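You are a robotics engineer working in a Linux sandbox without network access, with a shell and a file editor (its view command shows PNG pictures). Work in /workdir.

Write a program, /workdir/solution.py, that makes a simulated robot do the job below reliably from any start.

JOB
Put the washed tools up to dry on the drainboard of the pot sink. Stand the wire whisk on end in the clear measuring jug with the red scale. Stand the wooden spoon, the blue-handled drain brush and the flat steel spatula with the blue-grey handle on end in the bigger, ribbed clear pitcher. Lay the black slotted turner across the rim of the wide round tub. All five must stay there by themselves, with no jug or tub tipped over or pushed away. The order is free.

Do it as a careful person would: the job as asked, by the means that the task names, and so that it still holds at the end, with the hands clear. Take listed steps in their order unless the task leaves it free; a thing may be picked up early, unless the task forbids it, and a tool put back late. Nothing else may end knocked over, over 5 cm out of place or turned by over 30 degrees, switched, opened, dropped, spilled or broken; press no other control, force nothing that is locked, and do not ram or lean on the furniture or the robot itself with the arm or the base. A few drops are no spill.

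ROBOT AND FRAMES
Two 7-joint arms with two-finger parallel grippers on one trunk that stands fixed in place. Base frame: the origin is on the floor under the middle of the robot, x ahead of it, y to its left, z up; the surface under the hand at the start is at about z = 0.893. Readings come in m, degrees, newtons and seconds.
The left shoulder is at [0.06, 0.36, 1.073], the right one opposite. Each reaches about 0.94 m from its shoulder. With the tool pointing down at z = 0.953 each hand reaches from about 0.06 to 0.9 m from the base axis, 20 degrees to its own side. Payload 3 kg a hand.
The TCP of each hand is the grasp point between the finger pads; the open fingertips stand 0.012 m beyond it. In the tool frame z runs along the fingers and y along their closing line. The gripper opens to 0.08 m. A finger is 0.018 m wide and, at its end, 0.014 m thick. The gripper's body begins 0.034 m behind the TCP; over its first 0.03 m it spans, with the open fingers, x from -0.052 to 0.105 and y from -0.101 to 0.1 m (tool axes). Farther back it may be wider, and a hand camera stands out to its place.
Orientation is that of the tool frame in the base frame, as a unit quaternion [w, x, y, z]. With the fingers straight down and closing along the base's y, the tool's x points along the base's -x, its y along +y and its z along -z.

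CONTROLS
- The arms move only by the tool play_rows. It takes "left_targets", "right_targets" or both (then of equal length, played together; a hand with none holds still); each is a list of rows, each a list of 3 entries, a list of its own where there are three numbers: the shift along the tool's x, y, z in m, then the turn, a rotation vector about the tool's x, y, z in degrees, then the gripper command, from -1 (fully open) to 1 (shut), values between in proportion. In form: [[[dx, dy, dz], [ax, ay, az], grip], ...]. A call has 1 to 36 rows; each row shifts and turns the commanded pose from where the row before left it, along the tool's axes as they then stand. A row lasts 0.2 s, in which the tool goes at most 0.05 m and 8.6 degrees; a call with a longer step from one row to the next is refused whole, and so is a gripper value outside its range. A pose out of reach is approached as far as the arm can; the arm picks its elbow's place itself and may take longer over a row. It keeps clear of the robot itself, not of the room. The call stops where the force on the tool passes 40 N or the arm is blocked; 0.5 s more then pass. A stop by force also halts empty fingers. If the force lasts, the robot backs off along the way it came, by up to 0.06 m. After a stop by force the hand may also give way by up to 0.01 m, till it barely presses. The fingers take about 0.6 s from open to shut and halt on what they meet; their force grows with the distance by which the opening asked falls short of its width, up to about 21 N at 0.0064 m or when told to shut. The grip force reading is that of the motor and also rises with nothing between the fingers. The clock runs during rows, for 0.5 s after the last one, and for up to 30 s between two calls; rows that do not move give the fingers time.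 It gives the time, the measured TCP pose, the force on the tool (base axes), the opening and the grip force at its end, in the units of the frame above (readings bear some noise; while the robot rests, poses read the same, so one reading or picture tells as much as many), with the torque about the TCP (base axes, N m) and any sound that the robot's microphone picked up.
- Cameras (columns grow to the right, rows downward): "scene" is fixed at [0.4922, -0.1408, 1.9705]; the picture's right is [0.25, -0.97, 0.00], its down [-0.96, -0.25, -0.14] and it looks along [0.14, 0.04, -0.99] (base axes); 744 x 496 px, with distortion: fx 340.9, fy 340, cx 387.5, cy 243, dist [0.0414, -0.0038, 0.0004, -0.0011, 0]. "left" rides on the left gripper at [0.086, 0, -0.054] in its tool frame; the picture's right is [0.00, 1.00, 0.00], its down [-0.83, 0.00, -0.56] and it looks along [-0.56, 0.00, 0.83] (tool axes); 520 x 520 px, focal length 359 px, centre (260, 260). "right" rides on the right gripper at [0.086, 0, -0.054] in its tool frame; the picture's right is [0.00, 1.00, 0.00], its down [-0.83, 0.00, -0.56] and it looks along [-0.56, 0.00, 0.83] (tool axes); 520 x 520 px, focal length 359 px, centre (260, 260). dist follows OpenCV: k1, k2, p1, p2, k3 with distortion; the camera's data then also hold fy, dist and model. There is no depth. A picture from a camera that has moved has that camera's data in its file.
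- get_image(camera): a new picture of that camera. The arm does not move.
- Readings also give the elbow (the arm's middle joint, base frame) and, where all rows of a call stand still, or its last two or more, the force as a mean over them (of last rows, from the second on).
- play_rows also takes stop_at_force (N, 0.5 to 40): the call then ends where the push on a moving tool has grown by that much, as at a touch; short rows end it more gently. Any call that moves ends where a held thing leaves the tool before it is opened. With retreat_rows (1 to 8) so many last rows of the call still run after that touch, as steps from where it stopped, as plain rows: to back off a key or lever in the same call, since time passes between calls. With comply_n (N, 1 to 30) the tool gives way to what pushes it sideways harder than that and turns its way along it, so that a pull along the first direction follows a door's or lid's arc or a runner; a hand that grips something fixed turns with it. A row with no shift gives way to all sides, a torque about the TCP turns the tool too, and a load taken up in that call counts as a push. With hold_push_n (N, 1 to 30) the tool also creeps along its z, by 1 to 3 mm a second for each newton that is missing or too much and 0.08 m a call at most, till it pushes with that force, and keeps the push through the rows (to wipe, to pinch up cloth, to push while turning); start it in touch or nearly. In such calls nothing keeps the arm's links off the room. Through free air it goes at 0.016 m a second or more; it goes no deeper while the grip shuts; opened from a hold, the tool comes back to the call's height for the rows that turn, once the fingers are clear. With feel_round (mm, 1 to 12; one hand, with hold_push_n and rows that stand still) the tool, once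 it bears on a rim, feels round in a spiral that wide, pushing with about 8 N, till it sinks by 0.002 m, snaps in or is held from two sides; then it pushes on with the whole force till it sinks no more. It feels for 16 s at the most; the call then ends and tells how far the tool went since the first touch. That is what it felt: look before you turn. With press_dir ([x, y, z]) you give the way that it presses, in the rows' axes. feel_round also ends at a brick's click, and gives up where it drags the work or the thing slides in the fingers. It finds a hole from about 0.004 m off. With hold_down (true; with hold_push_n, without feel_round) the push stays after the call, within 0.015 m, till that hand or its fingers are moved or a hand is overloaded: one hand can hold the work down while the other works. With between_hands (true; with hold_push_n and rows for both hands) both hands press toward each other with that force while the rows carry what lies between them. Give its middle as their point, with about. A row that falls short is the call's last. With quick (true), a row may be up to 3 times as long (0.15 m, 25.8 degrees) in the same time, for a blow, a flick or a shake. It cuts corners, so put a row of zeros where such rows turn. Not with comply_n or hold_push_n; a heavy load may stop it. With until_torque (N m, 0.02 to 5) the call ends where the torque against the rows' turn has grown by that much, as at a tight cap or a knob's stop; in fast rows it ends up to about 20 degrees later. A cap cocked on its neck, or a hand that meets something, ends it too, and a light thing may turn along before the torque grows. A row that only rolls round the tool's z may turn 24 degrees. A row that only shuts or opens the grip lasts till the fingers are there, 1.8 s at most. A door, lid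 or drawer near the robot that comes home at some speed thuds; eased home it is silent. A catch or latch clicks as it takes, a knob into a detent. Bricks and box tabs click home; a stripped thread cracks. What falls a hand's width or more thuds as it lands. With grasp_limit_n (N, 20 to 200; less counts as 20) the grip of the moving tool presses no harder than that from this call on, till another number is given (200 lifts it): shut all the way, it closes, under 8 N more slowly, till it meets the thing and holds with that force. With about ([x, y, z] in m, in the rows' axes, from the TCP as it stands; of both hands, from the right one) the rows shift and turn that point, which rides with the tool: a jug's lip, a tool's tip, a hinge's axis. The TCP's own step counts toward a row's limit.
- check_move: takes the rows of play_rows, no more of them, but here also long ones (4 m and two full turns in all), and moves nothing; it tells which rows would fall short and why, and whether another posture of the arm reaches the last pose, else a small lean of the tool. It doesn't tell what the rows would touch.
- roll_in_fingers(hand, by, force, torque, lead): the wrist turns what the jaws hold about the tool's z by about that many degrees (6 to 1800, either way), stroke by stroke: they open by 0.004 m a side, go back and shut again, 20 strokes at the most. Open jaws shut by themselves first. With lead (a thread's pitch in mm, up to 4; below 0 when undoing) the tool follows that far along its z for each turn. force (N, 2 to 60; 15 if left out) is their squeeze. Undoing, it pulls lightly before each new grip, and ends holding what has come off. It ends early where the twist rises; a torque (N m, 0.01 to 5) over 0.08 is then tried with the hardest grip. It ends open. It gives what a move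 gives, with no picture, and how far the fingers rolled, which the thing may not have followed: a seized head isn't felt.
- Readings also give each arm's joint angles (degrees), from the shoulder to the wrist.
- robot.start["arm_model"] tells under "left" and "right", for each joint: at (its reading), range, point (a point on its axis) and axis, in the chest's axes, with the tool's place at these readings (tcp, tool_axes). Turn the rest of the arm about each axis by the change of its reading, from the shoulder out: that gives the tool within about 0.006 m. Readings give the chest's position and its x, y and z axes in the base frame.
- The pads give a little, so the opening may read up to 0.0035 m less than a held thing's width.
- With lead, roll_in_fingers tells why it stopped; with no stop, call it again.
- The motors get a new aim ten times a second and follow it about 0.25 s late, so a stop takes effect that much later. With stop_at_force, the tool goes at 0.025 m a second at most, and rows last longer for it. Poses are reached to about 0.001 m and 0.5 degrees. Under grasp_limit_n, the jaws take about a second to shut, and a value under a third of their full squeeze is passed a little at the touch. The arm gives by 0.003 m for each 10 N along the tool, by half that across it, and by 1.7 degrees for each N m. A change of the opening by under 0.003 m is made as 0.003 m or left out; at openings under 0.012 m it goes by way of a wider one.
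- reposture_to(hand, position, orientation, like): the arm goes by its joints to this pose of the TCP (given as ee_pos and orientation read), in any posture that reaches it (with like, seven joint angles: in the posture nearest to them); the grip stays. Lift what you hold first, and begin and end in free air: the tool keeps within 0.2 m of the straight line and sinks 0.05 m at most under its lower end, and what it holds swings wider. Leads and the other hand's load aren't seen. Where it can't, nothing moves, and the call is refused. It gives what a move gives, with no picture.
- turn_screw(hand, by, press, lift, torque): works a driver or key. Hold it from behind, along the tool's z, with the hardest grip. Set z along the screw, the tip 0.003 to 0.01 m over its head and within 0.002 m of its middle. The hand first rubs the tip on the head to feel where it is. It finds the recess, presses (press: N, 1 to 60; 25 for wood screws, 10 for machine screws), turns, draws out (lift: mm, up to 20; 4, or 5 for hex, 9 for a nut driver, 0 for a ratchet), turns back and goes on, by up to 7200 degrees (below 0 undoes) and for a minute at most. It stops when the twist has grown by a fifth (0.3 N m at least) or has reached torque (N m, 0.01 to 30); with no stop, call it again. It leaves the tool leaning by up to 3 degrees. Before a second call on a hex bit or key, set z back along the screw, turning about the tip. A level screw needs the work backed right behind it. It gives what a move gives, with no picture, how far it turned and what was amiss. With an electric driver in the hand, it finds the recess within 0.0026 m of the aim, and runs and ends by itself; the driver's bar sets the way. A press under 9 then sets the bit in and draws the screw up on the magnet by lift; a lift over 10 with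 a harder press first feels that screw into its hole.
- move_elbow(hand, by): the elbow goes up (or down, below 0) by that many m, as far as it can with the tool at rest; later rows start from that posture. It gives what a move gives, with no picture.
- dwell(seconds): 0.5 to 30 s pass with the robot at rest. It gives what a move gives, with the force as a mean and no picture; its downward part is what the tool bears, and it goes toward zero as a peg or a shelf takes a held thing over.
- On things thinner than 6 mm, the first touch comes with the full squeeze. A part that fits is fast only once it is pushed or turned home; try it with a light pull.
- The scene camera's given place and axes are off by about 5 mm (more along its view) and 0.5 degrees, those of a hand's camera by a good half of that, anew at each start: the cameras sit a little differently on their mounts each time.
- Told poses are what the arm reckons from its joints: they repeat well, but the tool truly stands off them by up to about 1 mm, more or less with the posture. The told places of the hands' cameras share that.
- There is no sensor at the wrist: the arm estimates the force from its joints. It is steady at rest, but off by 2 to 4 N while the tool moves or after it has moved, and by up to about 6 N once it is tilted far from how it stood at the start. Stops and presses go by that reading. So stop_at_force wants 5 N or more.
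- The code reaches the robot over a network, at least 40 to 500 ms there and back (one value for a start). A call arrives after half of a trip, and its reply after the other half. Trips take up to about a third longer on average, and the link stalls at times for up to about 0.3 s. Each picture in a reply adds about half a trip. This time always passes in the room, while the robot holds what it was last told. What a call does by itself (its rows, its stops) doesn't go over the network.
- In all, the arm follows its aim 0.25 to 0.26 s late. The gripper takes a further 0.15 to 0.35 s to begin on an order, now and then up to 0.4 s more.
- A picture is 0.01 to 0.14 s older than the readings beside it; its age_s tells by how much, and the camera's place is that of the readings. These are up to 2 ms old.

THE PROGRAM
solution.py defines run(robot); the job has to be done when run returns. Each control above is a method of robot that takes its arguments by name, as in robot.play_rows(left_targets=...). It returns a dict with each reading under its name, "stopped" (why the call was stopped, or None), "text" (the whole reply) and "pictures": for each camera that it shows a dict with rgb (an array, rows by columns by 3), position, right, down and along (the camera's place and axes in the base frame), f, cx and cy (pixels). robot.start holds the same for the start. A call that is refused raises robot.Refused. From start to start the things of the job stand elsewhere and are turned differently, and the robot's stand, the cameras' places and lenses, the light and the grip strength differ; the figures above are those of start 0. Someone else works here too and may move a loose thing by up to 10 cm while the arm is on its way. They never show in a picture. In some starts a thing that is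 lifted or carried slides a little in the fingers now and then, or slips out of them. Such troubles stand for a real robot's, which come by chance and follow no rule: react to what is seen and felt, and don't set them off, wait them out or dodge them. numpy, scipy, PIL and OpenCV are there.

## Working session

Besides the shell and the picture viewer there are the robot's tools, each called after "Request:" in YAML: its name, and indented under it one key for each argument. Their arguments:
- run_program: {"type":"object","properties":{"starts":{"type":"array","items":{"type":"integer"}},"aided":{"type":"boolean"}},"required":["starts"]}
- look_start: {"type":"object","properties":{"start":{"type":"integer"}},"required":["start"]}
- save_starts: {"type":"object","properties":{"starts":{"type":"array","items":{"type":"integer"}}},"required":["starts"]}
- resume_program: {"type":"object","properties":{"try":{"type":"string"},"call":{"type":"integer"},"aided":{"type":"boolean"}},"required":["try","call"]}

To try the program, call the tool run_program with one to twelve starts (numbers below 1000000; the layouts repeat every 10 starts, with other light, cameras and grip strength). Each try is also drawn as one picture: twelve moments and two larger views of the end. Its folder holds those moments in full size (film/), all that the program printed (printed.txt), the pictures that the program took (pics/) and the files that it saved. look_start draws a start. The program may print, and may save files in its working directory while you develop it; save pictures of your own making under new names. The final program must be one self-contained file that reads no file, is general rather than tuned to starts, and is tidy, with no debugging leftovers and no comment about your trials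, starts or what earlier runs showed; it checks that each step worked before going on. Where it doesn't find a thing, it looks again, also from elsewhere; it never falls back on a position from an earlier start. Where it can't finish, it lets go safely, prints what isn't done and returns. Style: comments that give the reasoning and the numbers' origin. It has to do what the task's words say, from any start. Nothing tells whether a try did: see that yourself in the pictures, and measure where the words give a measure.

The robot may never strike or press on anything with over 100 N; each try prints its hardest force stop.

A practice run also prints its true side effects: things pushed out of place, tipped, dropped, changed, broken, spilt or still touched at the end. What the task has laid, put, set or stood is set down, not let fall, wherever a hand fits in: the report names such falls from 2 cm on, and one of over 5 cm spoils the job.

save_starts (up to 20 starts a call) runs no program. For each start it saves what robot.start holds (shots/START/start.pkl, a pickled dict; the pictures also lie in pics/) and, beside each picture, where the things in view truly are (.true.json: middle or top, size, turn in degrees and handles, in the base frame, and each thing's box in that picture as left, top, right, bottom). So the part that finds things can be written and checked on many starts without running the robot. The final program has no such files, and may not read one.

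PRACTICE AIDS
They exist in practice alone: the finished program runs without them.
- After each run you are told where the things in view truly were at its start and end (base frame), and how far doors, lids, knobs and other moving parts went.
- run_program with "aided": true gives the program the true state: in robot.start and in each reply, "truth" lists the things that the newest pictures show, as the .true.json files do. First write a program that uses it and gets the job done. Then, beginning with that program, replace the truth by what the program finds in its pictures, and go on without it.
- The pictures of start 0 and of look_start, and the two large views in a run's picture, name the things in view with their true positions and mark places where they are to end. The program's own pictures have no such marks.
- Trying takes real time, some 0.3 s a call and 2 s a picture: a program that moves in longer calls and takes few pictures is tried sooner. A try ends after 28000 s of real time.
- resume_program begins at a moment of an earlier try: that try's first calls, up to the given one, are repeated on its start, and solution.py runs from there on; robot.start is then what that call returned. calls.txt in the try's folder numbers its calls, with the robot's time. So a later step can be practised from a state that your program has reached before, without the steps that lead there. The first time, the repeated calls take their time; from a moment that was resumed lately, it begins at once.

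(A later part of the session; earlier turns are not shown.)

View /workdir/runs/010_start45/film.png

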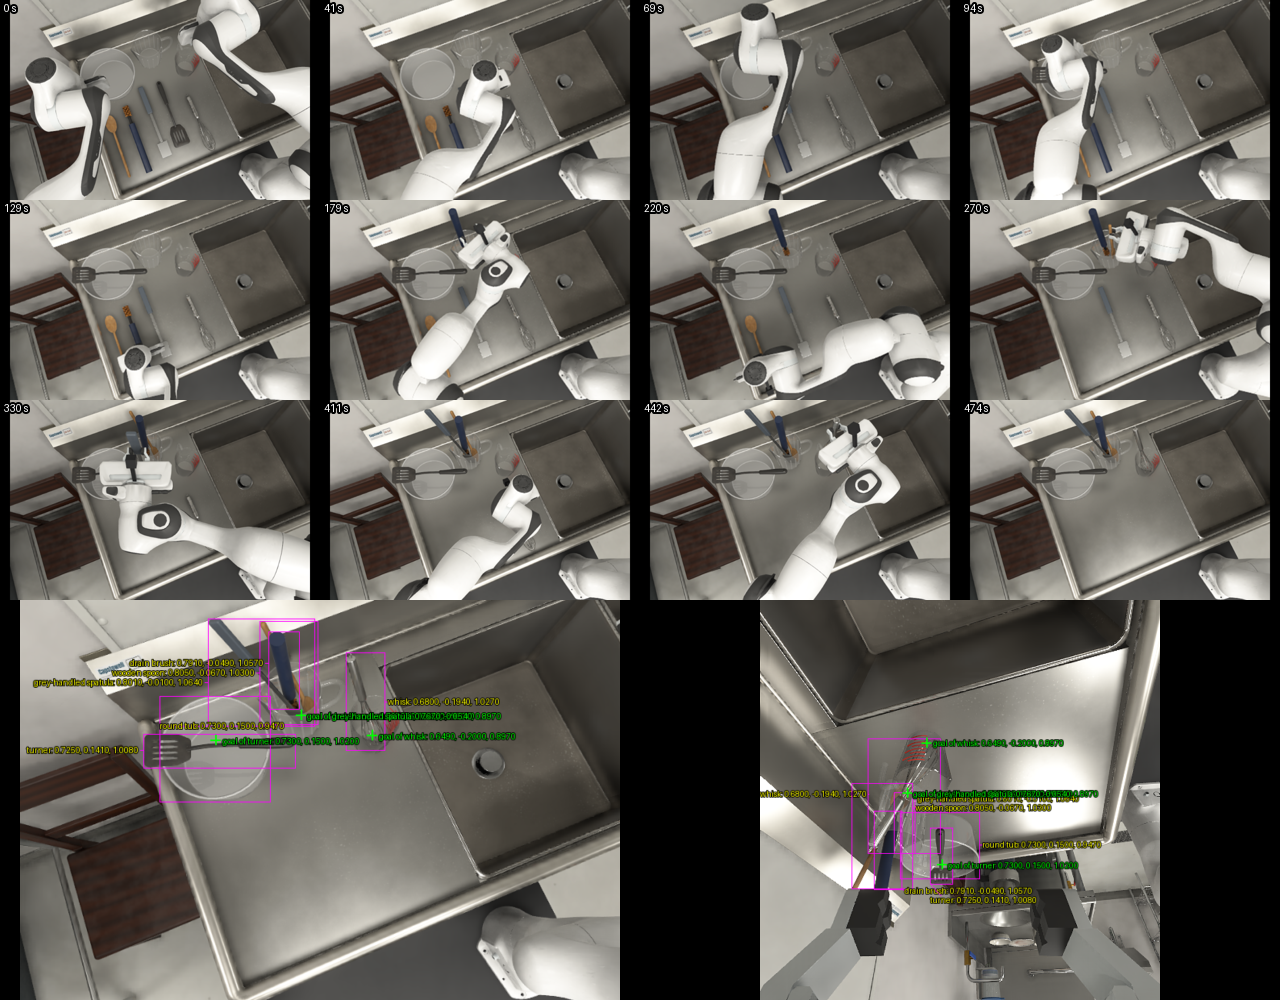

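```bash
cd /workdir; for s in 44 46 47; do echo == $s; grep -v "same:" runs/010_start$s/log.txt | cut -c1-200 | awk 'NR>17'; done
```

```text
== 44
  plan turner left aside=False total 3.3 grasp 0.0 open 0.049 held [-62.  -0.   3.] cost 3.1 head -46 tip 0 entry [  82. -129.] foot [  82. -129.] lean 90 to 130 z 1.0142 checks 3/0
## Taking the turner with the left hand.
-- look 2 t=30.1 cpu=16
-- look 3 t=48.3 cpu=21
  held 0.82/0.85 x [-0.5 -2.2 -0.4  1.4  0.3] same c [0.847 0.198 1.07 ] lean 90 to 130 err [ 1. -1.  1.]
  carry cost 3.7 head -168 tip 0 entry [  82. -129.] foot [  82. -129.] lean 90 to 130 z 1.0139
-- look 4 t=54.0 cpu=24
  held 0.76/0.84 x [-0.7 -2.  -0.3  1.9  0.3] same c [0.846 0.199 1.071] lean 90 to 130 err [ 1. -1.  1.]
  stop: stopped in row 12 (left hand): the force on the tool changed by as muc ([0.8062, 0.247, 1.0115], [0.1, 0.6, 0.7])
-- look 5 t=75.6 cpu=27
  turner 0.51/0.56 True True put=True c [0.842 0.203 1.011] lean 90 to 130 err [-4.  4.  4.]
  plan brush left aside=False total 2.7 grasp 0.0 open 0.059 held [-80.  -0.  -0.] cost 2.2 head 8 tip 0 entry [-8. -8.] foot [22. 15.] lean 6 to 23 z 1.1380 checks 9/0
## Taking the brush with the left hand.
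-- look 6 t=87.9 cpu=33
-- look 7 t=110.9 cpu=35
  held 0.54/0.90 x [-1.2 -0.3 -0.3  2.3  0.1] CHANGED c [ 0.731 -0.039  1.249] lean 1 to 21 err [-2. -0.  4.]
  carry cost 1.9 head 8 tip 0 entry [-8. -8.] foot [22. 15.] lean 6 to 23 z 1.1381
-- look 8 t=119.9 cpu=41
  held 0.52/0.87 x [0.8 1.  1.9 1.7 0.2] CHANGED c [ 0.865 -0.021  1.251] lean 1 to 178 err [-0. -1.  4.]
  stop: stopped in row 9 (left hand): the force on the tool changed by as much ([0.8607, -0.0192, 1.1408], [1.7, 1.1, -2.0])
-- look 9 t=149.9 cpu=46
  brush 0.46/0.61 True True put=True c [0.91  0.006 1.055] lean 8 to 3 err [-1.  1. -3.]
  plan spoon right aside=False total 6.1 grasp 0.7 open 0.042 held [-92.  -0.  11.] cost 4.8 head 53 tip 0 entry [ -8. -16.] foot [ 12. -10.] lean 13 to -22 z 1.1400 checks 14/0
## Taking the spoon with the right hand.
-- look 10 t=163.8 cpu=51
-- look 11 t=188.4 cpu=55
  held 0.77/0.77 x [-0.3  0.4  0.5 -1.4 -0. ] same c [ 0.784 -0.132  1.241] lean 0 to -49 err [1. 1. 1.]
  carry cost 4.4 head 53 tip 0 entry [ -8. -16.] foot [ 12. -10.] lean 13 to -22 z 1.1393
-- look 12 t=195.5 cpu=59
  held 0.72/0.76 x [-0.3  0.7  0.8 -1.6 -0.1] same c [ 0.862 -0.029  1.24 ] lean 0 to 163 err [0. 0. 1.]
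  stop: stopped in row 12 (right hand): the force on the tool changed by as mu ([0.8556, -0.0373, 1.1385], [-4.3, 2.4, 3.6])
-- look 13 t=227.5 cpu=62
  spoon 0.62/0.66 True True put=True c [ 0.911 -0.035  1.042] lean 15 to -17 err [-1.  2. -1.]
  plan spatula left aside=False total 2.2 grasp 0.0 open 0.055 held [-66.   0.   7.] cost 1.9 head 8 tip 0 entry [-24.  -4.] foot [-31. -22.] lean 27 to 68 z 1.1410 checks 20/0
## Taking the spatula with the left hand.
-- look 14 t=238.9 cpu=67
-- look 15 t=256.0 cpu=70
  held 0.86/0.93 x [-0.8  1.6 -0.8  1.3  0.1] same c [ 0.717 -0.036  1.266] lean 1 to -48 err [ 0. -1. -2.]
  carry cost 1.6 head 8 tip 0 entry [-24.   0.] foot [-31. -17.] lean 25 to 68 z 1.1406
-- look 16 t=263.2 cpu=74
  held 0.77/0.84 x [-0.1  3.6  0.1  1.4 -0. ] same c [ 0.845 -0.011  1.268] lean 1 to -69 err [ 0. -0. -1.]
  jug 0.62/0.73 True False at [ 0.752 -0.149  0.289] err [2. 1.]
  stop: stopped in row 12 (left hand): the force on the tool changed by as muc ([0.8383, -0.0131, 1.1385], [1.1, 1.9, -0.8])
-- look 17 t=297.5 cpu=79
  spoon 0.48/0.62 True True put=True c [ 0.912 -0.032  1.042] lean 14 to -9 err [-1.  1. -1.]
  spatula 0.01/0.78 True True put=True c [0.894 0.034 1.049] lean 32 to 61 err [-1.  1. -0.]
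  turner 0.56/0.57 True True put=True c [0.837 0.209 1.011] lean 90 to 130 err [-9. 10.  4.]
  plan whisk right aside=False total 2.9 grasp 0.1 open 0.050 held [-70.  -0.  -0.] cost 2.2 head -13 tip 0 entry [ 0. -0.] foot [-14.   8.] lean 24 to -28 z 1.1120 checks 25/0
## Taking the whisk with the right hand.
-- look 18 t=311.6 cpu=86
-- look 19 t=337.8 cpu=92
  held 0.18/0.27 x [-0.6  1.3 -0.4 -0.4 -0. ] same c [ 0.627 -0.121  1.203] lean 0 to 104 err [ 7. -1.  8.]
  carry cost 1.7 head -13 tip 0 entry [0. 0.] foot [-14.   8.] lean 24 to -28 z 1.1112
-- look 20 t=346.1 cpu=97
  held 0.13/0.21 x [-0.8  1.6 -0.8 -0.3  0.3] same c [ 0.752 -0.149  1.201] lean 0 to -90 err [7. 0. 8.]
  stop: stopped in row 6 (right hand): the force on the tool changed by as muc ([0.7524, -0.1494, 1.1181], [-2.8, 2.7, 2.8])
-- look 21 t=375.6 cpu=101
  whisk 0.38/0.51 True True put=True c [ 0.785 -0.174  1.025] lean 27 to -27 err [ 9. -5. -1.]
## All five tools are put up to dry.
== 46
  plan turner left aside=False total 0.9 grasp 0.0 open 0.049 held [-62.  -0.   3.] cost 0.3 head -110 tip 0 entry [ 56. 153.] foot [ 56. 153.] lean 90 to -110 z 1.0142 checks 3/0
## Taking the turner with the left hand.
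-- look 2 t=29.7 cpu=16
-- look 3 t=46.6 cpu=19
  held 0.51/0.85 x [ 0.1  3.6 -1.9  2.4  0. ] CHANGED c [0.778 0.16  1.074] lean 90 to -110 err [-0.  1.  3.]
  carry cost 0.1 head 28 tip 0 entry [ 56. 153.] foot [ 56. 153.] lean 90 to -110 z 1.0126
-- look 4 t=52.3 cpu=22
  held 0.86/0.90 x [-0.3 -0.5 -0.5  2.4  0. ] same c [0.777 0.156 1.072] lean 90 to -110 err [1. 1. 3.]
  stop: stopped in row 11 (left hand): the force on the tool changed by as muc ([0.755, 0.0939, 1.0135], [0.7, 0.8, 1.8])
-- look 5 t=74.7 cpu=26
  turner 0.55/0.67 True True put=True c [0.773 0.151 1.011] lean 90 to -111 err [-4. -4.  2.]
  plan brush left aside=False total 2.4 grasp 0.0 open 0.059 held [-80.  -0.   0.] cost 1.9 head 7 tip 0 entry [-8. -8.] foot [22. 15.] lean 6 to 22 z 1.1380 checks 9/0
## Taking the brush with the left hand.
-- look 6 t=85.8 cpu=30
-- look 7 t=109.0 cpu=33
  held 0.46/0.96 x [-0.4  0.7 -1.7  0.6  0.5] CHANGED c [ 0.679 -0.083  1.25 ] lean 1 to 1 err [-2. -1.  3.]
  carry cost 1.3 head 7 tip 0 entry [-8. -8.] foot [22. 15.] lean 6 to 22 z 1.1385
-- look 8 t=117.0 cpu=38
  held 0.50/0.79 x [-0.3  0.6  0.2  1.   0.4] CHANGED c [ 0.811 -0.066  1.251] lean 0 to -168 err [-3. -0.  3.]
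  stop: stopped in row 9 (left hand): the force on the tool changed by as much ([0.8119, -0.0661, 1.1402], [-0.3, -0.9, 0.2])
-- look 9 t=147.6 cpu=42
  brush 0.15/0.63 True True put=True c [ 0.842 -0.041  1.058] lean 3 to -33 err [-3.  1.  1.]
  plan spoon right aside=False total 9.5 grasp 2.2 open 0.042 held [-91.  -1.  -2.] cost 7.0 head -8 tip 0 entry [-24.   4.] foot [-14.  11.] lean 15 to 67 z 1.1386 checks 14/0
## Taking the spoon with the right hand.
-- look 10 t=161.3 cpu=47
-- look 11 t=179.8 cpu=51
  held 0.62/0.71 x [ 0.3 -0.1  1.2  0.3 -0.8] same c [ 0.665 -0.036  1.241] lean 0 to -114 err [-1.  0. -3.]
  carry cost 6.7 head -8 tip 0 entry [-24.   4.] foot [-14.  11.] lean 15 to 67 z 1.1385
-- look 12 t=187.3 cpu=56
  held 0.74/0.84 x [ 0.1  0.8  2.4  0.6 -0.7] CHANGED c [ 0.797 -0.056  1.24 ] lean 0 to 108 err [ 2. -0. -3.]
  stop: stopped in row 14 (right hand): the force on the tool changed by as mu ([0.7822, -0.0507, 1.1339], [-0.6, -0.6, -0.5])
-- look 13 t=217.5 cpu=60
  spoon 0.13/0.52 True True put=True c [ 0.838 -0.019  1.033] lean 25 to 26 err [2. 3. 3.]
  plan spatula left aside=False total 4.6 grasp 0.0 open 0.055 held [-66.   0.   7.] cost 4.3 head 22 tip 15 entry [  4. -16.] foot [ 10. -31.] lean 29 to 112 z 1.1410 checks 20/0
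## Taking the spatula with the left hand.
-- look 14 t=229.8 cpu=66
  brush 0.52/0.65 True True put=True c [ 0.835 -0.038  1.061] lean 7 to -35 err [-10.   4.   4.]
## Something has been moved; planning anew.
  plan spatula left aside=False total 5.3 grasp 0.0 open 0.055 held [-66.   0.   7.] cost 5.2 head 22 tip 15 entry [  4. -16.] foot [  9. -29.] lean 28 to 112 z 1.1410 checks 22/0
-- look 15 t=239.0 cpu=70
-- look 16 t=256.1 cpu=74
  held 0.46/0.93 x [-0.5  0.4 -2.1  1.   0.5] CHANGED c [ 0.661 -0.139  1.261] lean 14 to -160 err [-1. -0. -3.]
  carry cost 4.3 head 7 tip 0 entry [ -8. -20.] foot [-11. -13.] lean 15 to -68 z 1.1410
-- look 17 t=265.7 cpu=79
  held 0.79/0.81 x [-0.   2.   0.   1.   0.4] same c [ 0.811 -0.08   1.267] lean 0 to 153 err [-2. -1. -3.]
  stop: stopped in row 13 (left hand): the force on the tool changed by as muc ([0.8058, -0.0787, 1.1375], [-0.6, -1.2, 0.9])
-- look 18 t=295.9 cpu=84
  brush 0.42/0.52 True True put=True c [ 0.844 -0.04   1.058] lean 3 to -49 err [-2.  1.  1.]
  spatula 0.12/0.87 True True put=True c [ 0.853 -0.094  1.055] lean 31 to -47 err [-5.  1.  1.]
  plan whisk left aside=False total 2.0 grasp 0.0 open 0.050 held [-70.  -0.   0.] cost 1.7 head 14 tip 0 entry [0. 0.] foot [-14.  -8.] lean 24 to 29 z 1.1120 checks 28/0
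## Taking the whisk with the left hand.
-- look 19 t=312.7 cpu=93
-- look 20 t=331.2 cpu=98
  held 0.19/0.36 x [-0.   2.2 -2.5  0.9 -0.3] same c [ 0.572 -0.23   1.203] lean 0 to 45 err [5. 3. 5.]
  carry cost 1.4 head 14 tip 0 entry [ 0. -0.] foot [-14.  -8.] lean 24 to 29 z 1.1110
-- look 21 t=339.6 cpu=104
  held 0.12/0.21 x [-0.7 -1.2 -2.4  0.4  0. ] same c [ 0.699 -0.199  1.202] lean 0 to 45 err [6. 3. 5.]
  stop: stopped in row 8 (left hand): the force on the tool changed by as much ([0.6996, -0.1993, 1.1149], [-0.1, -1.9, 0.1])
-- look 22 t=368.1 cpu=108
  brush 0.46/0.47 True True put=True c [ 0.844 -0.041  1.059] lean 1 to 164 err [-2.  0.  2.]
  whisk 0.37/0.50 True True put=True c [ 0.732 -0.179  1.023] lean 30 to 27 err [ 5.  3. -3.]
## All five tools are put up to dry.
== 47
  plan turner left aside=False total 1.0 grasp 0.0 open 0.049 held [-62.  -0.   3.] cost 0.7 head 72 tip 0 entry [ 56. 153.] foot [ 56. 153.] lean 90 to -110 z 1.0142 checks 3/0
## Taking the turner with the left hand.
-- look 2 t=29.6 cpu=16
-- look 3 t=54.3 cpu=20
  held 0.60/0.87 x [-0.   2.  -1.  -0.1  0.5] CHANGED c [0.779 0.151 1.073] lean 91 to -110 err [-1. -1.  2.]
  carry cost 0.1 head -58 tip 0 entry [ 56. 153.] foot [ 56. 153.] lean 90 to -110 z 1.0130
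-- look 4 t=60.0 cpu=24
  held 0.88/0.89 x [-0.1 -0.  -0.   0.   0.4] same c [0.779 0.149 1.071] lean 90 to -110 err [-1. -1.  2.]
  stop: stopped in row 12 (left hand): the force on the tool changed by as muc ([0.7564, 0.0885, 1.0127], [0.4, 0.0, 3.8])
-- look 5 t=82.2 cpu=27
  plan brush left aside=False total 2.5 grasp 0.0 open 0.059 held [-80.   0.  -0.] cost 2.0 head 6 tip 0 entry [-8. -8.] foot [22. 15.] lean 6 to 21 z 1.1380 checks 9/0
## Taking the brush with the left hand.
-- look 6 t=94.1 cpu=32
-- look 7 t=117.6 cpu=35
  held 0.68/1.20 x [ 0.  -2.4  0.9  1.1 -0.1] CHANGED c [ 0.687 -0.083  1.252] lean 0 to 137 err [-0. -1.  2.]
  carry cost 1.6 head 6 tip 0 entry [0. 0.] foot [22. 15.] lean 6 to 21 z 1.1363
-- look 8 t=126.3 cpu=40
  held 0.62/1.09 x [ 0.1  0.9  0.8  0.9 -0.1] CHANGED c [ 0.824 -0.06   1.25 ] lean 0 to -128 err [ 1. -2.  2.]
  stop: stopped in row 11 (left hand): the force on the tool changed by as muc ([0.8206, -0.0609, 1.1371], [1.5, 5.0, 4.5])
-- look 9 t=158.0 cpu=44
  brush 0.51/0.69 True True put=True c [ 0.863 -0.042  1.057] lean 7 to 7 err [ 2. -1. -1.]
  plan spoon right aside=False total 6.0 grasp 0.7 open 0.042 held [-92.   0.  11.] cost 4.7 head 51 tip 0 entry [ -8. -16.] foot [ 12. -10.] lean 13 to -24 z 1.1400 checks 14/0
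## Taking the spoon with the right hand.
-- look 10 t=171.8 cpu=49
-- look 11 t=196.4 cpu=53
  held 0.66/0.79 x [ 0.9 -3.1 -2.3 -2.4  0.1] CHANGED c [ 0.735 -0.177  1.242] lean 1 to -127 err [-0.  0.  1.]
  carry cost 4.4 head 51 tip 0 entry [ -8. -16.] foot [ 12. -10.] lean 13 to -24 z 1.1373
-- look 12 t=203.4 cpu=57
  held 0.75/0.79 x [-0.   0.5  0.  -2.9 -0.1] same c [ 0.815 -0.077  1.239] lean 0 to 27 err [0. 0. 2.]
  stop: stopped in row 10 (right hand): the force on the tool changed by as mu ([0.8087, -0.0841, 1.137], [-2.1, 3.1, 2.5])
-- look 13 t=234.8 cpu=60
  spoon 0.55/0.66 True True put=True c [ 0.865 -0.087  1.042] lean 14 to -10 err [ 3. -1. -1.]
  plan spatula left aside=False total 2.1 grasp 0.0 open 0.055 held [-66.  -0.   7.] cost 1.8 head 6 tip 0 entry [-24.  -4.] foot [-32. -23.] lean 28 to 66 z 1.1410 checks 20/0
## Taking the spatula with the left hand.
-- look 14 t=245.9 cpu=65
-- look 15 t=263.0 cpu=68
  held 1.05/1.24 x [-0.1 -1.3  0.4  1.5  0.2] CHANGED c [ 0.669 -0.08   1.268] lean 0 to -17 err [ 0. -1.  2.]
  carry cost 1.5 head 6 tip 0 entry [-24.  -4.] foot [-32. -23.] lean 28 to 66 z 1.1400
-- look 16 t=271.2 cpu=73
  held 0.21/0.66 x [-0.   6.6  1.3  0.8  0. ] CHANGED c [ 0.8   -0.063  1.261] lean 0 to 169 err [ 1. -1. -4.]
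  stop: stopped in row 13 (left hand): the force on the tool changed by as muc ([0.7904, -0.0651, 1.1416], [0.7, 4.0, 5.4])
-- look 17 t=304.7 cpu=78
  spoon 0.12/0.47 True True put=True c [ 0.87  -0.062  1.038] lean 21 to 24 err [ 4. -1.  1.]
  spatula 0.09/0.73 True True put=True c [ 0.852 -0.015  1.052] lean 29 to 67 err [5. 2. 3.]
  plan whisk right aside=False total 5.0 grasp 0.1 open 0.050 held [-70.  -0.  -0.] cost 2.4 head -16 tip 0 entry [0. 0.] foot [-16.   5.] lean 24 to -16 z 1.1120 checks 24/0
## Taking the whisk with the right hand.
-- look 18 t=318.5 cpu=85
-- look 19 t=344.4 cpu=91
  held 0.12/0.13 x [-0.   0.4  0.6 -2.   0.2] same c [ 0.579 -0.167  1.202] lean 0 to 26 err [ 6. -1.  6.]
  spatula 0.78/0.96 True True put=True c [ 0.846 -0.021  1.047] lean 33 to 59 err [-1. -4. -2.]
  carry cost 1.7 head -16 tip 0 entry [0. 0.] foot [-16.   5.] lean 24 to -16 z 1.1118
-- look 20 t=353.1 cpu=96
  held 0.03/0.21 x [ 0.4 -1.3 -3.7 -2.6  0.1] same c [ 0.704 -0.203  1.203] lean 0 to -174 err [ 6. -1.  6.]
  stop: stopped in row 6 (right hand): the force on the tool changed by as muc ([0.7012, -0.2021, 1.1168], [-1.5, 1.9, 0.3])
-- look 21 t=382.2 cpu=100
  spatula 0.63/0.65 True True put=True c [ 0.854 -0.017  1.054] lean 28 to 74 err [ 7. -0.  5.]
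  whisk 0.50/0.59 True True put=True c [ 0.738 -0.214  1.029] lean 29 to -18 err [ 9. -2.  2.]
## All five tools are put up to dry.
```

Request:
run_program:
  starts: [48,49,50,51,52,53,58,59]
  aided: true

```text
start 48: the program ran to its end; ended at 510 s after 233 calls; force stops 0; side effects: none; picture: runs/011_start48/film.png
truly, at the start (base frame, m): whisk middle [0.373, -0.237, 0.92], turned -4.0 degrees; measure sink top [0.65, -0.2, 0.897], turned 0.0 degrees; wooden spoon middle [0.42, 0.23, 0.901], turned 0.0 degrees; drain brush middle [0.42, 0.14, 0.908], turned -90.0 degrees; grey-handled spatula middle [0.467, 0.04, 0.898], turned 0.0 degrees; turner middle [0.444, -0.067, 0.903], turned -8.0 degrees; round tub middle [0.73, 0.15, 0.947], turned -90.0 degrees; measuring jug middle [0.676, -0.2, 0.961], turned 0.0 degrees; pitcher middle [0.77, -0.092, 0.977], turned -90.0 degrees
truly, at the end (base frame, m): whisk middle [0.661, -0.229, 1.027], turned 105.0 degrees; measure sink top [0.65, -0.199, 0.897], turned 0.0 degrees; wooden spoon middle [0.81, -0.036, 1.038], turned -177.0 degrees; pitcher sink top [0.771, -0.062, 0.897], turned -92.0 degrees; drain brush middle [0.799, -0.06, 1.057], turned 115.0 degrees; grey-handled spatula middle [0.784, -0.013, 1.05], turned 73.0 degrees; turner middle [0.729, 0.149, 1.008], turned 70.0 degrees; round tub middle [0.73, 0.15, 0.947], turned -90.0 degrees
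Taking the turner with the left hand.
Hitch: it slipped out of the fingers
Taking the turner with the left hand.
Taking the brush with the left hand.
Taking the spoon with the right hand.
Hitch: the tool or its place has shifted
Taking the spatula with the left hand.
Hitch: the tool or its place has shifted
Taking the whisk with the left hand.
All five tools are put up to dry.

start 49: the program ran to its end; ended at 440 s after 205 calls; force stops 0; side effects: none; picture: runs/011_start49/film.png
truly, at the start (base frame, m): whisk middle [0.38, -0.21, 0.92], turned 0.0 degrees; wooden spoon middle [0.42, 0.23, 0.901], turned 0.0 degrees; pitcher sink top [0.77, -0.06, 0.897], turned -90.0 degrees; drain brush middle [0.42, 0.14, 0.908], turned -90.0 degrees; grey-handled spatula middle [0.467, 0.04, 0.898], turned 0.0 degrees; turner middle [0.42, -0.07, 0.903], turned 0.0 degrees; round tub middle [0.73, 0.15, 0.947], turned -90.0 degrees; measuring jug middle [0.619, -0.207, 0.961], turned -88.0 degrees; pitcher middle [0.77, -0.092, 0.977], turned -90.0 degrees
truly, at the end (base frame, m): whisk middle [0.616, -0.214, 1.026], turned 85.0 degrees; measure sink top [0.618, -0.18, 0.897], turned -88.0 degrees; wooden spoon middle [0.809, -0.028, 1.041], turned -169.0 degrees; drain brush middle [0.812, -0.049, 1.058], turned 111.0 degrees; grey-handled spatula middle [0.783, -0.008, 1.05], turned 77.0 degrees; turner middle [0.728, 0.156, 1.009], turned 71.0 degrees; round tub middle [0.73, 0.15, 0.947], turned -90.0 degrees
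Taking the turner with the left hand.
Taking the brush with the left hand.
Taking the spoon with the right hand.
Taking the spatula with the left hand.
Taking the whisk with the left hand.
Something has been moved; planning anew.
All five tools are put up to dry.

start 50: the program ran to its end; ended at 452 s after 188 calls; force stops 0; side effects: none; picture: runs/011_start50/film.png
truly, at the start (base frame, m): whisk middle [0.48, -0.26, 0.92], turned 0.0 degrees; measure sink top [0.7, -0.299, 0.897], turned 93.0 degrees; wooden spoon middle [0.481, 0.166, 0.901], turned -174.0 degrees; pitcher sink top [0.86, -0.261, 0.897], turned -6.0 degrees; drain brush middle [0.52, 0.09, 0.908], turned -90.0 degrees; grey-handled spatula middle [0.567, -0.01, 0.898], turned 0.0 degrees; turner middle [0.52, -0.12, 0.903], turned 0.0 degrees; round tub middle [0.83, 0.1, 0.947], turned -90.0 degrees; measuring jug middle [0.699, -0.273, 0.961], turned 93.0 degrees; pitcher middle [0.892, -0.264, 0.977], turned -6.0 degrees
truly, at the end (base frame, m): whisk middle [0.728, -0.317, 1.026], turned 147.0 degrees; measure sink top [0.7, -0.299, 0.897], turned 92.0 degrees; wooden spoon middle [0.895, -0.239, 1.031], turned 174.0 degrees; pitcher sink top [0.86, -0.261, 0.897], turned -6.0 degrees; drain brush middle [0.887, -0.26, 1.057], turned 113.0 degrees; grey-handled spatula middle [0.883, -0.217, 1.05], turned 65.0 degrees; turner middle [0.827, 0.1, 1.008], turned -49.0 degrees; round tub middle [0.83, 0.1, 0.947], turned -90.0 degrees
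Taking the turner with the left hand.
Taking the brush with the right hand.
Taking the spoon with the right hand.
Taking the spatula with the right hand.
Taking the whisk with the right hand.
All five tools are put up to dry.

start 51: the program ran to its end; ended at 488 s after 245 calls; force stops 0; side effects: none; picture: runs/011_start51/film.png
truly, at the start (base frame, m): whisk middle [0.393, -0.14, 0.92], turned 173.0 degrees; measure sink top [0.65, -0.15, 0.897], turned 0.0 degrees; wooden spoon middle [0.378, 0.279, 0.901], turned 5.0 degrees; pitcher sink top [0.77, -0.01, 0.897], turned -90.0 degrees; drain brush middle [0.42, 0.19, 0.908], turned -90.0 degrees; grey-handled spatula middle [0.467, 0.09, 0.898], turned 0.0 degrees; turner middle [0.42, -0.02, 0.903], turned 0.0 degrees; round tub middle [0.73, 0.2, 0.947], turned -90.0 degrees; measuring jug middle [0.676, -0.15, 0.961], turned 0.0 degrees; pitcher middle [0.77, -0.042, 0.977], turned -90.0 degrees
truly, at the end (base frame, m): whisk middle [0.679, -0.141, 1.027], turned -163.0 degrees; measure sink top [0.649, -0.15, 0.897], turned 0.0 degrees; wooden spoon middle [0.801, -0.018, 1.027], turned -175.0 degrees; drain brush middle [0.796, 0.001, 1.057], turned 117.0 degrees; grey-handled spatula middle [0.806, 0.027, 1.06], turned -19.0 degrees; turner middle [0.729, 0.202, 1.009], turned 71.0 degrees; round tub middle [0.73, 0.2, 0.947], turned -90.0 degrees; left swing spout middle [0.694, -0.812, 1.261], turned to 0.0 degrees (shut -15.0, open 110.0)
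truly, parts that move: left swing spout turns from -15 (shut) to 110 (open) degrees: 0 at the start, 0 to 0 on the way, 0 at the end
Taking the turner with the left hand.
Taking the brush with the left hand.
Taking the spoon with the right hand.
Hitch: the tool or its place has shifted
Taking the spatula with the right hand.
Taking the whisk with the left hand.
Something has been moved; planning anew.
Something has been moved; planning anew.
Something has been moved; planning anew.
Hitch: things do not keep their places
Taking the whisk with the left hand.
Something has been moved; planning anew.
All five tools are put up to dry.

start 52: the program ran to its end; ended at 568 s after 236 calls; force stops 0; side effects: none; picture: runs/011_start52/film.png
truly, at the start (base frame, m): whisk middle [0.519, -0.242, 0.92], turned 3.0 degrees; measure sink top [0.75, -0.25, 0.897], turned 0.0 degrees; wooden spoon middle [0.52, 0.18, 0.901], turned 0.0 degrees; pitcher sink top [0.87, -0.11, 0.897], turned -90.0 degrees; drain brush middle [0.52, 0.09, 0.908], turned -90.0 degrees; grey-handled spatula middle [0.567, -0.01, 0.898], turned 0.0 degrees; turner middle [0.52, -0.12, 0.903], turned 0.0 degrees; round tub middle [0.83, 0.1, 0.947], turned -90.0 degrees; measuring jug middle [0.776, -0.25, 0.961], turned 0.0 degrees
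truly, at the end (base frame, m): whisk middle [0.775, -0.225, 1.025], turned -133.0 degrees; measure sink top [0.75, -0.25, 0.897], turned 0.0 degrees; wooden spoon middle [0.908, -0.107, 1.031], turned -148.0 degrees; pitcher sink top [0.869, -0.104, 0.897], turned -91.0 degrees; drain brush middle [0.908, -0.082, 1.058], turned 139.0 degrees; grey-handled spatula middle [0.893, -0.148, 1.049], turned -59.0 degrees; turner middle [0.821, 0.11, 1.008], turned -50.0 degrees; round tub middle [0.83, 0.1, 0.947], turned -90.0 degrees
Taking the turner with the left hand.
Taking the brush with the right hand.
Taking the spoon with the right hand.
Taking the spatula with the right hand.
Something has been moved; planning anew.
Hitch: it slipped out of the fingers
Taking the spatula with the right hand.
Something has been moved; planning anew.
Taking the whisk with the right hand.
Something has been moved; planning anew.
All five tools are put up to dry.

start 53: the program ran to its end; ended at 731 s after 289 calls; force stops 0; side effects: none; picture: runs/011_start53/film.png
truly, at the start (base frame, m): whisk middle [0.438, -0.293, 0.92], turned 18.0 degrees; measure sink top [0.7, -0.25, 0.897], turned 0.0 degrees; wooden spoon middle [0.438, 0.157, 0.901], turned -2.0 degrees; pitcher sink top [0.82, -0.11, 0.897], turned -90.0 degrees; drain brush middle [0.47, 0.09, 0.908], turned -90.0 degrees; grey-handled spatula middle [0.517, -0.01, 0.898], turned 0.0 degrees; turner middle [0.521, -0.112, 0.903], turned 175.0 degrees; round tub middle [0.78, 0.1, 0.947], turned -90.0 degrees; measuring jug middle [0.726, -0.25, 0.961], turned 0.0 degrees; pitcher middle [0.82, -0.142, 0.977], turned -90.0 degrees
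truly, at the end (base frame, m): whisk middle [0.678, -0.279, 1.026], turned 60.0 degrees; measure sink top [0.698, -0.25, 0.897], turned 3.0 degrees; wooden spoon middle [0.841, -0.086, 1.026], turned -136.0 degrees; drain brush middle [0.86, -0.098, 1.058], turned 123.0 degrees; grey-handled spatula middle [0.841, -0.062, 1.058], turned 12.0 degrees; turner middle [0.778, 0.107, 1.009], turned 70.0 degrees; round tub middle [0.78, 0.1, 0.947], turned -90.0 degrees
Taking the turner with the left hand.
Taking the brush with the right hand.
Taking the spoon with the left hand.
Taking the spatula with the left hand.
Hitch: it met something on the way down
Hitch: it met something on the way down
Hitch: there is no room to put it
Hitch: there is no room to put it
Hitch: there is no room to put it
Taking the spatula with the left hand.
Hitch: it met something on the way down
Hitch: it met something on the way down
Taking the whisk with the left hand.
Looking again from elsewhere for: whisk
All five tools are put up to dry.

start 58: the program ran to its end; ended at 606 s after 303 calls; force stops 1, the hardest at 40 N; side effects: none; picture: runs/011_start58/film.png
truly, at the start (base frame, m): whisk middle [0.373, -0.237, 0.92], turned -4.0 degrees; measure sink top [0.65, -0.2, 0.897], turned 0.0 degrees; wooden spoon middle [0.42, 0.23, 0.901], turned 0.0 degrees; drain brush middle [0.42, 0.14, 0.908], turned -90.0 degrees; grey-handled spatula middle [0.467, 0.04, 0.898], turned 0.0 degrees; turner middle [0.444, -0.067, 0.903], turned -8.0 degrees; round tub middle [0.73, 0.15, 0.947], turned -90.0 degrees; measuring jug middle [0.676, -0.2, 0.961], turned 0.0 degrees; pitcher middle [0.77, -0.092, 0.977], turned -90.0 degrees
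truly, at the end (base frame, m): whisk middle [0.657, -0.23, 1.027], turned 102.0 degrees; measure sink top [0.649, -0.199, 0.897], turned 1.0 degrees; wooden spoon middle [0.805, -0.027, 1.044], turned -145.0 degrees; pitcher sink top [0.77, -0.06, 0.897], turned -90.0 degrees; drain brush middle [0.581, 0.111, 0.908], turned -6.0 degrees; grey-handled spatula middle [0.82, -0.062, 1.049], turned -5.0 degrees; turner middle [0.732, 0.156, 1.009], turned 70.0 degrees; round tub middle [0.74, 0.152, 0.947], turned -90.0 degrees
Taking the turner with the left hand.
Hitch: it slipped out of the fingers
Taking the turner with the left hand.
Hitch: it slipped out of the fingers
Taking the turner with the left hand.
Taking the brush with the left hand.
Hitch: it slipped out of the fingers
Taking the spoon with the right hand.
Taking the spatula with the left hand.
Taking the whisk with the left hand.
Hitch: the tool or its place has shifted
Hitch: there is no room to put it
Hitch: there is no room to put it
Hitch: there is no room to put it
Hitch: there is no room to put it
Hitch: the tool or its place has shifted
Taking the whisk with the left hand.
Hitch: the tool or its place has shifted
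Not done: brush

start 59: the program ran to its end; ended at 512 s after 245 calls; force stops 0; side effects: none; picture: runs/011_start59/film.png
truly, at the start (base frame, m): whisk middle [0.38, -0.21, 0.92], turned 0.0 degrees; measure sink top [0.618, -0.181, 0.897], turned -88.0 degrees; wooden spoon middle [0.42, 0.23, 0.901], turned 0.0 degrees; pitcher sink top [0.77, -0.06, 0.897], turned -90.0 degrees; drain brush middle [0.42, 0.14, 0.908], turned -90.0 degrees; grey-handled spatula middle [0.467, 0.04, 0.898], turned 0.0 degrees; turner middle [0.42, -0.07, 0.903], turned 0.0 degrees; round tub middle [0.73, 0.15, 0.947], turned -90.0 degrees; measuring jug middle [0.619, -0.207, 0.961], turned -88.0 degrees; pitcher middle [0.77, -0.092, 0.977], turned -90.0 degrees
truly, at the end (base frame, m): whisk middle [0.617, -0.213, 1.027], turned 89.0 degrees; measure sink top [0.618, -0.18, 0.897], turned -88.0 degrees; wooden spoon middle [0.809, -0.07, 1.032], turned -160.0 degrees; drain brush middle [0.812, -0.048, 1.058], turned 112.0 degrees; grey-handled spatula middle [0.801, -0.02, 1.052], turned 32.0 degrees; turner middle [0.73, 0.157, 1.009], turned 69.0 degrees; round tub middle [0.73, 0.15, 0.947], turned -90.0 degrees
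Taking the turner with the left hand.
Something has been moved; planning anew.
Something has been moved; planning anew.
Taking the brush with the left hand.
Taking the spoon with the right hand.
Taking the spatula with the left hand.
Hitch: the tool or its place has shifted
Taking the whisk with the left hand.
Something has been moved; planning anew.
Hitch: the tool or its place has shifted
All five tools are put up to dry.
```

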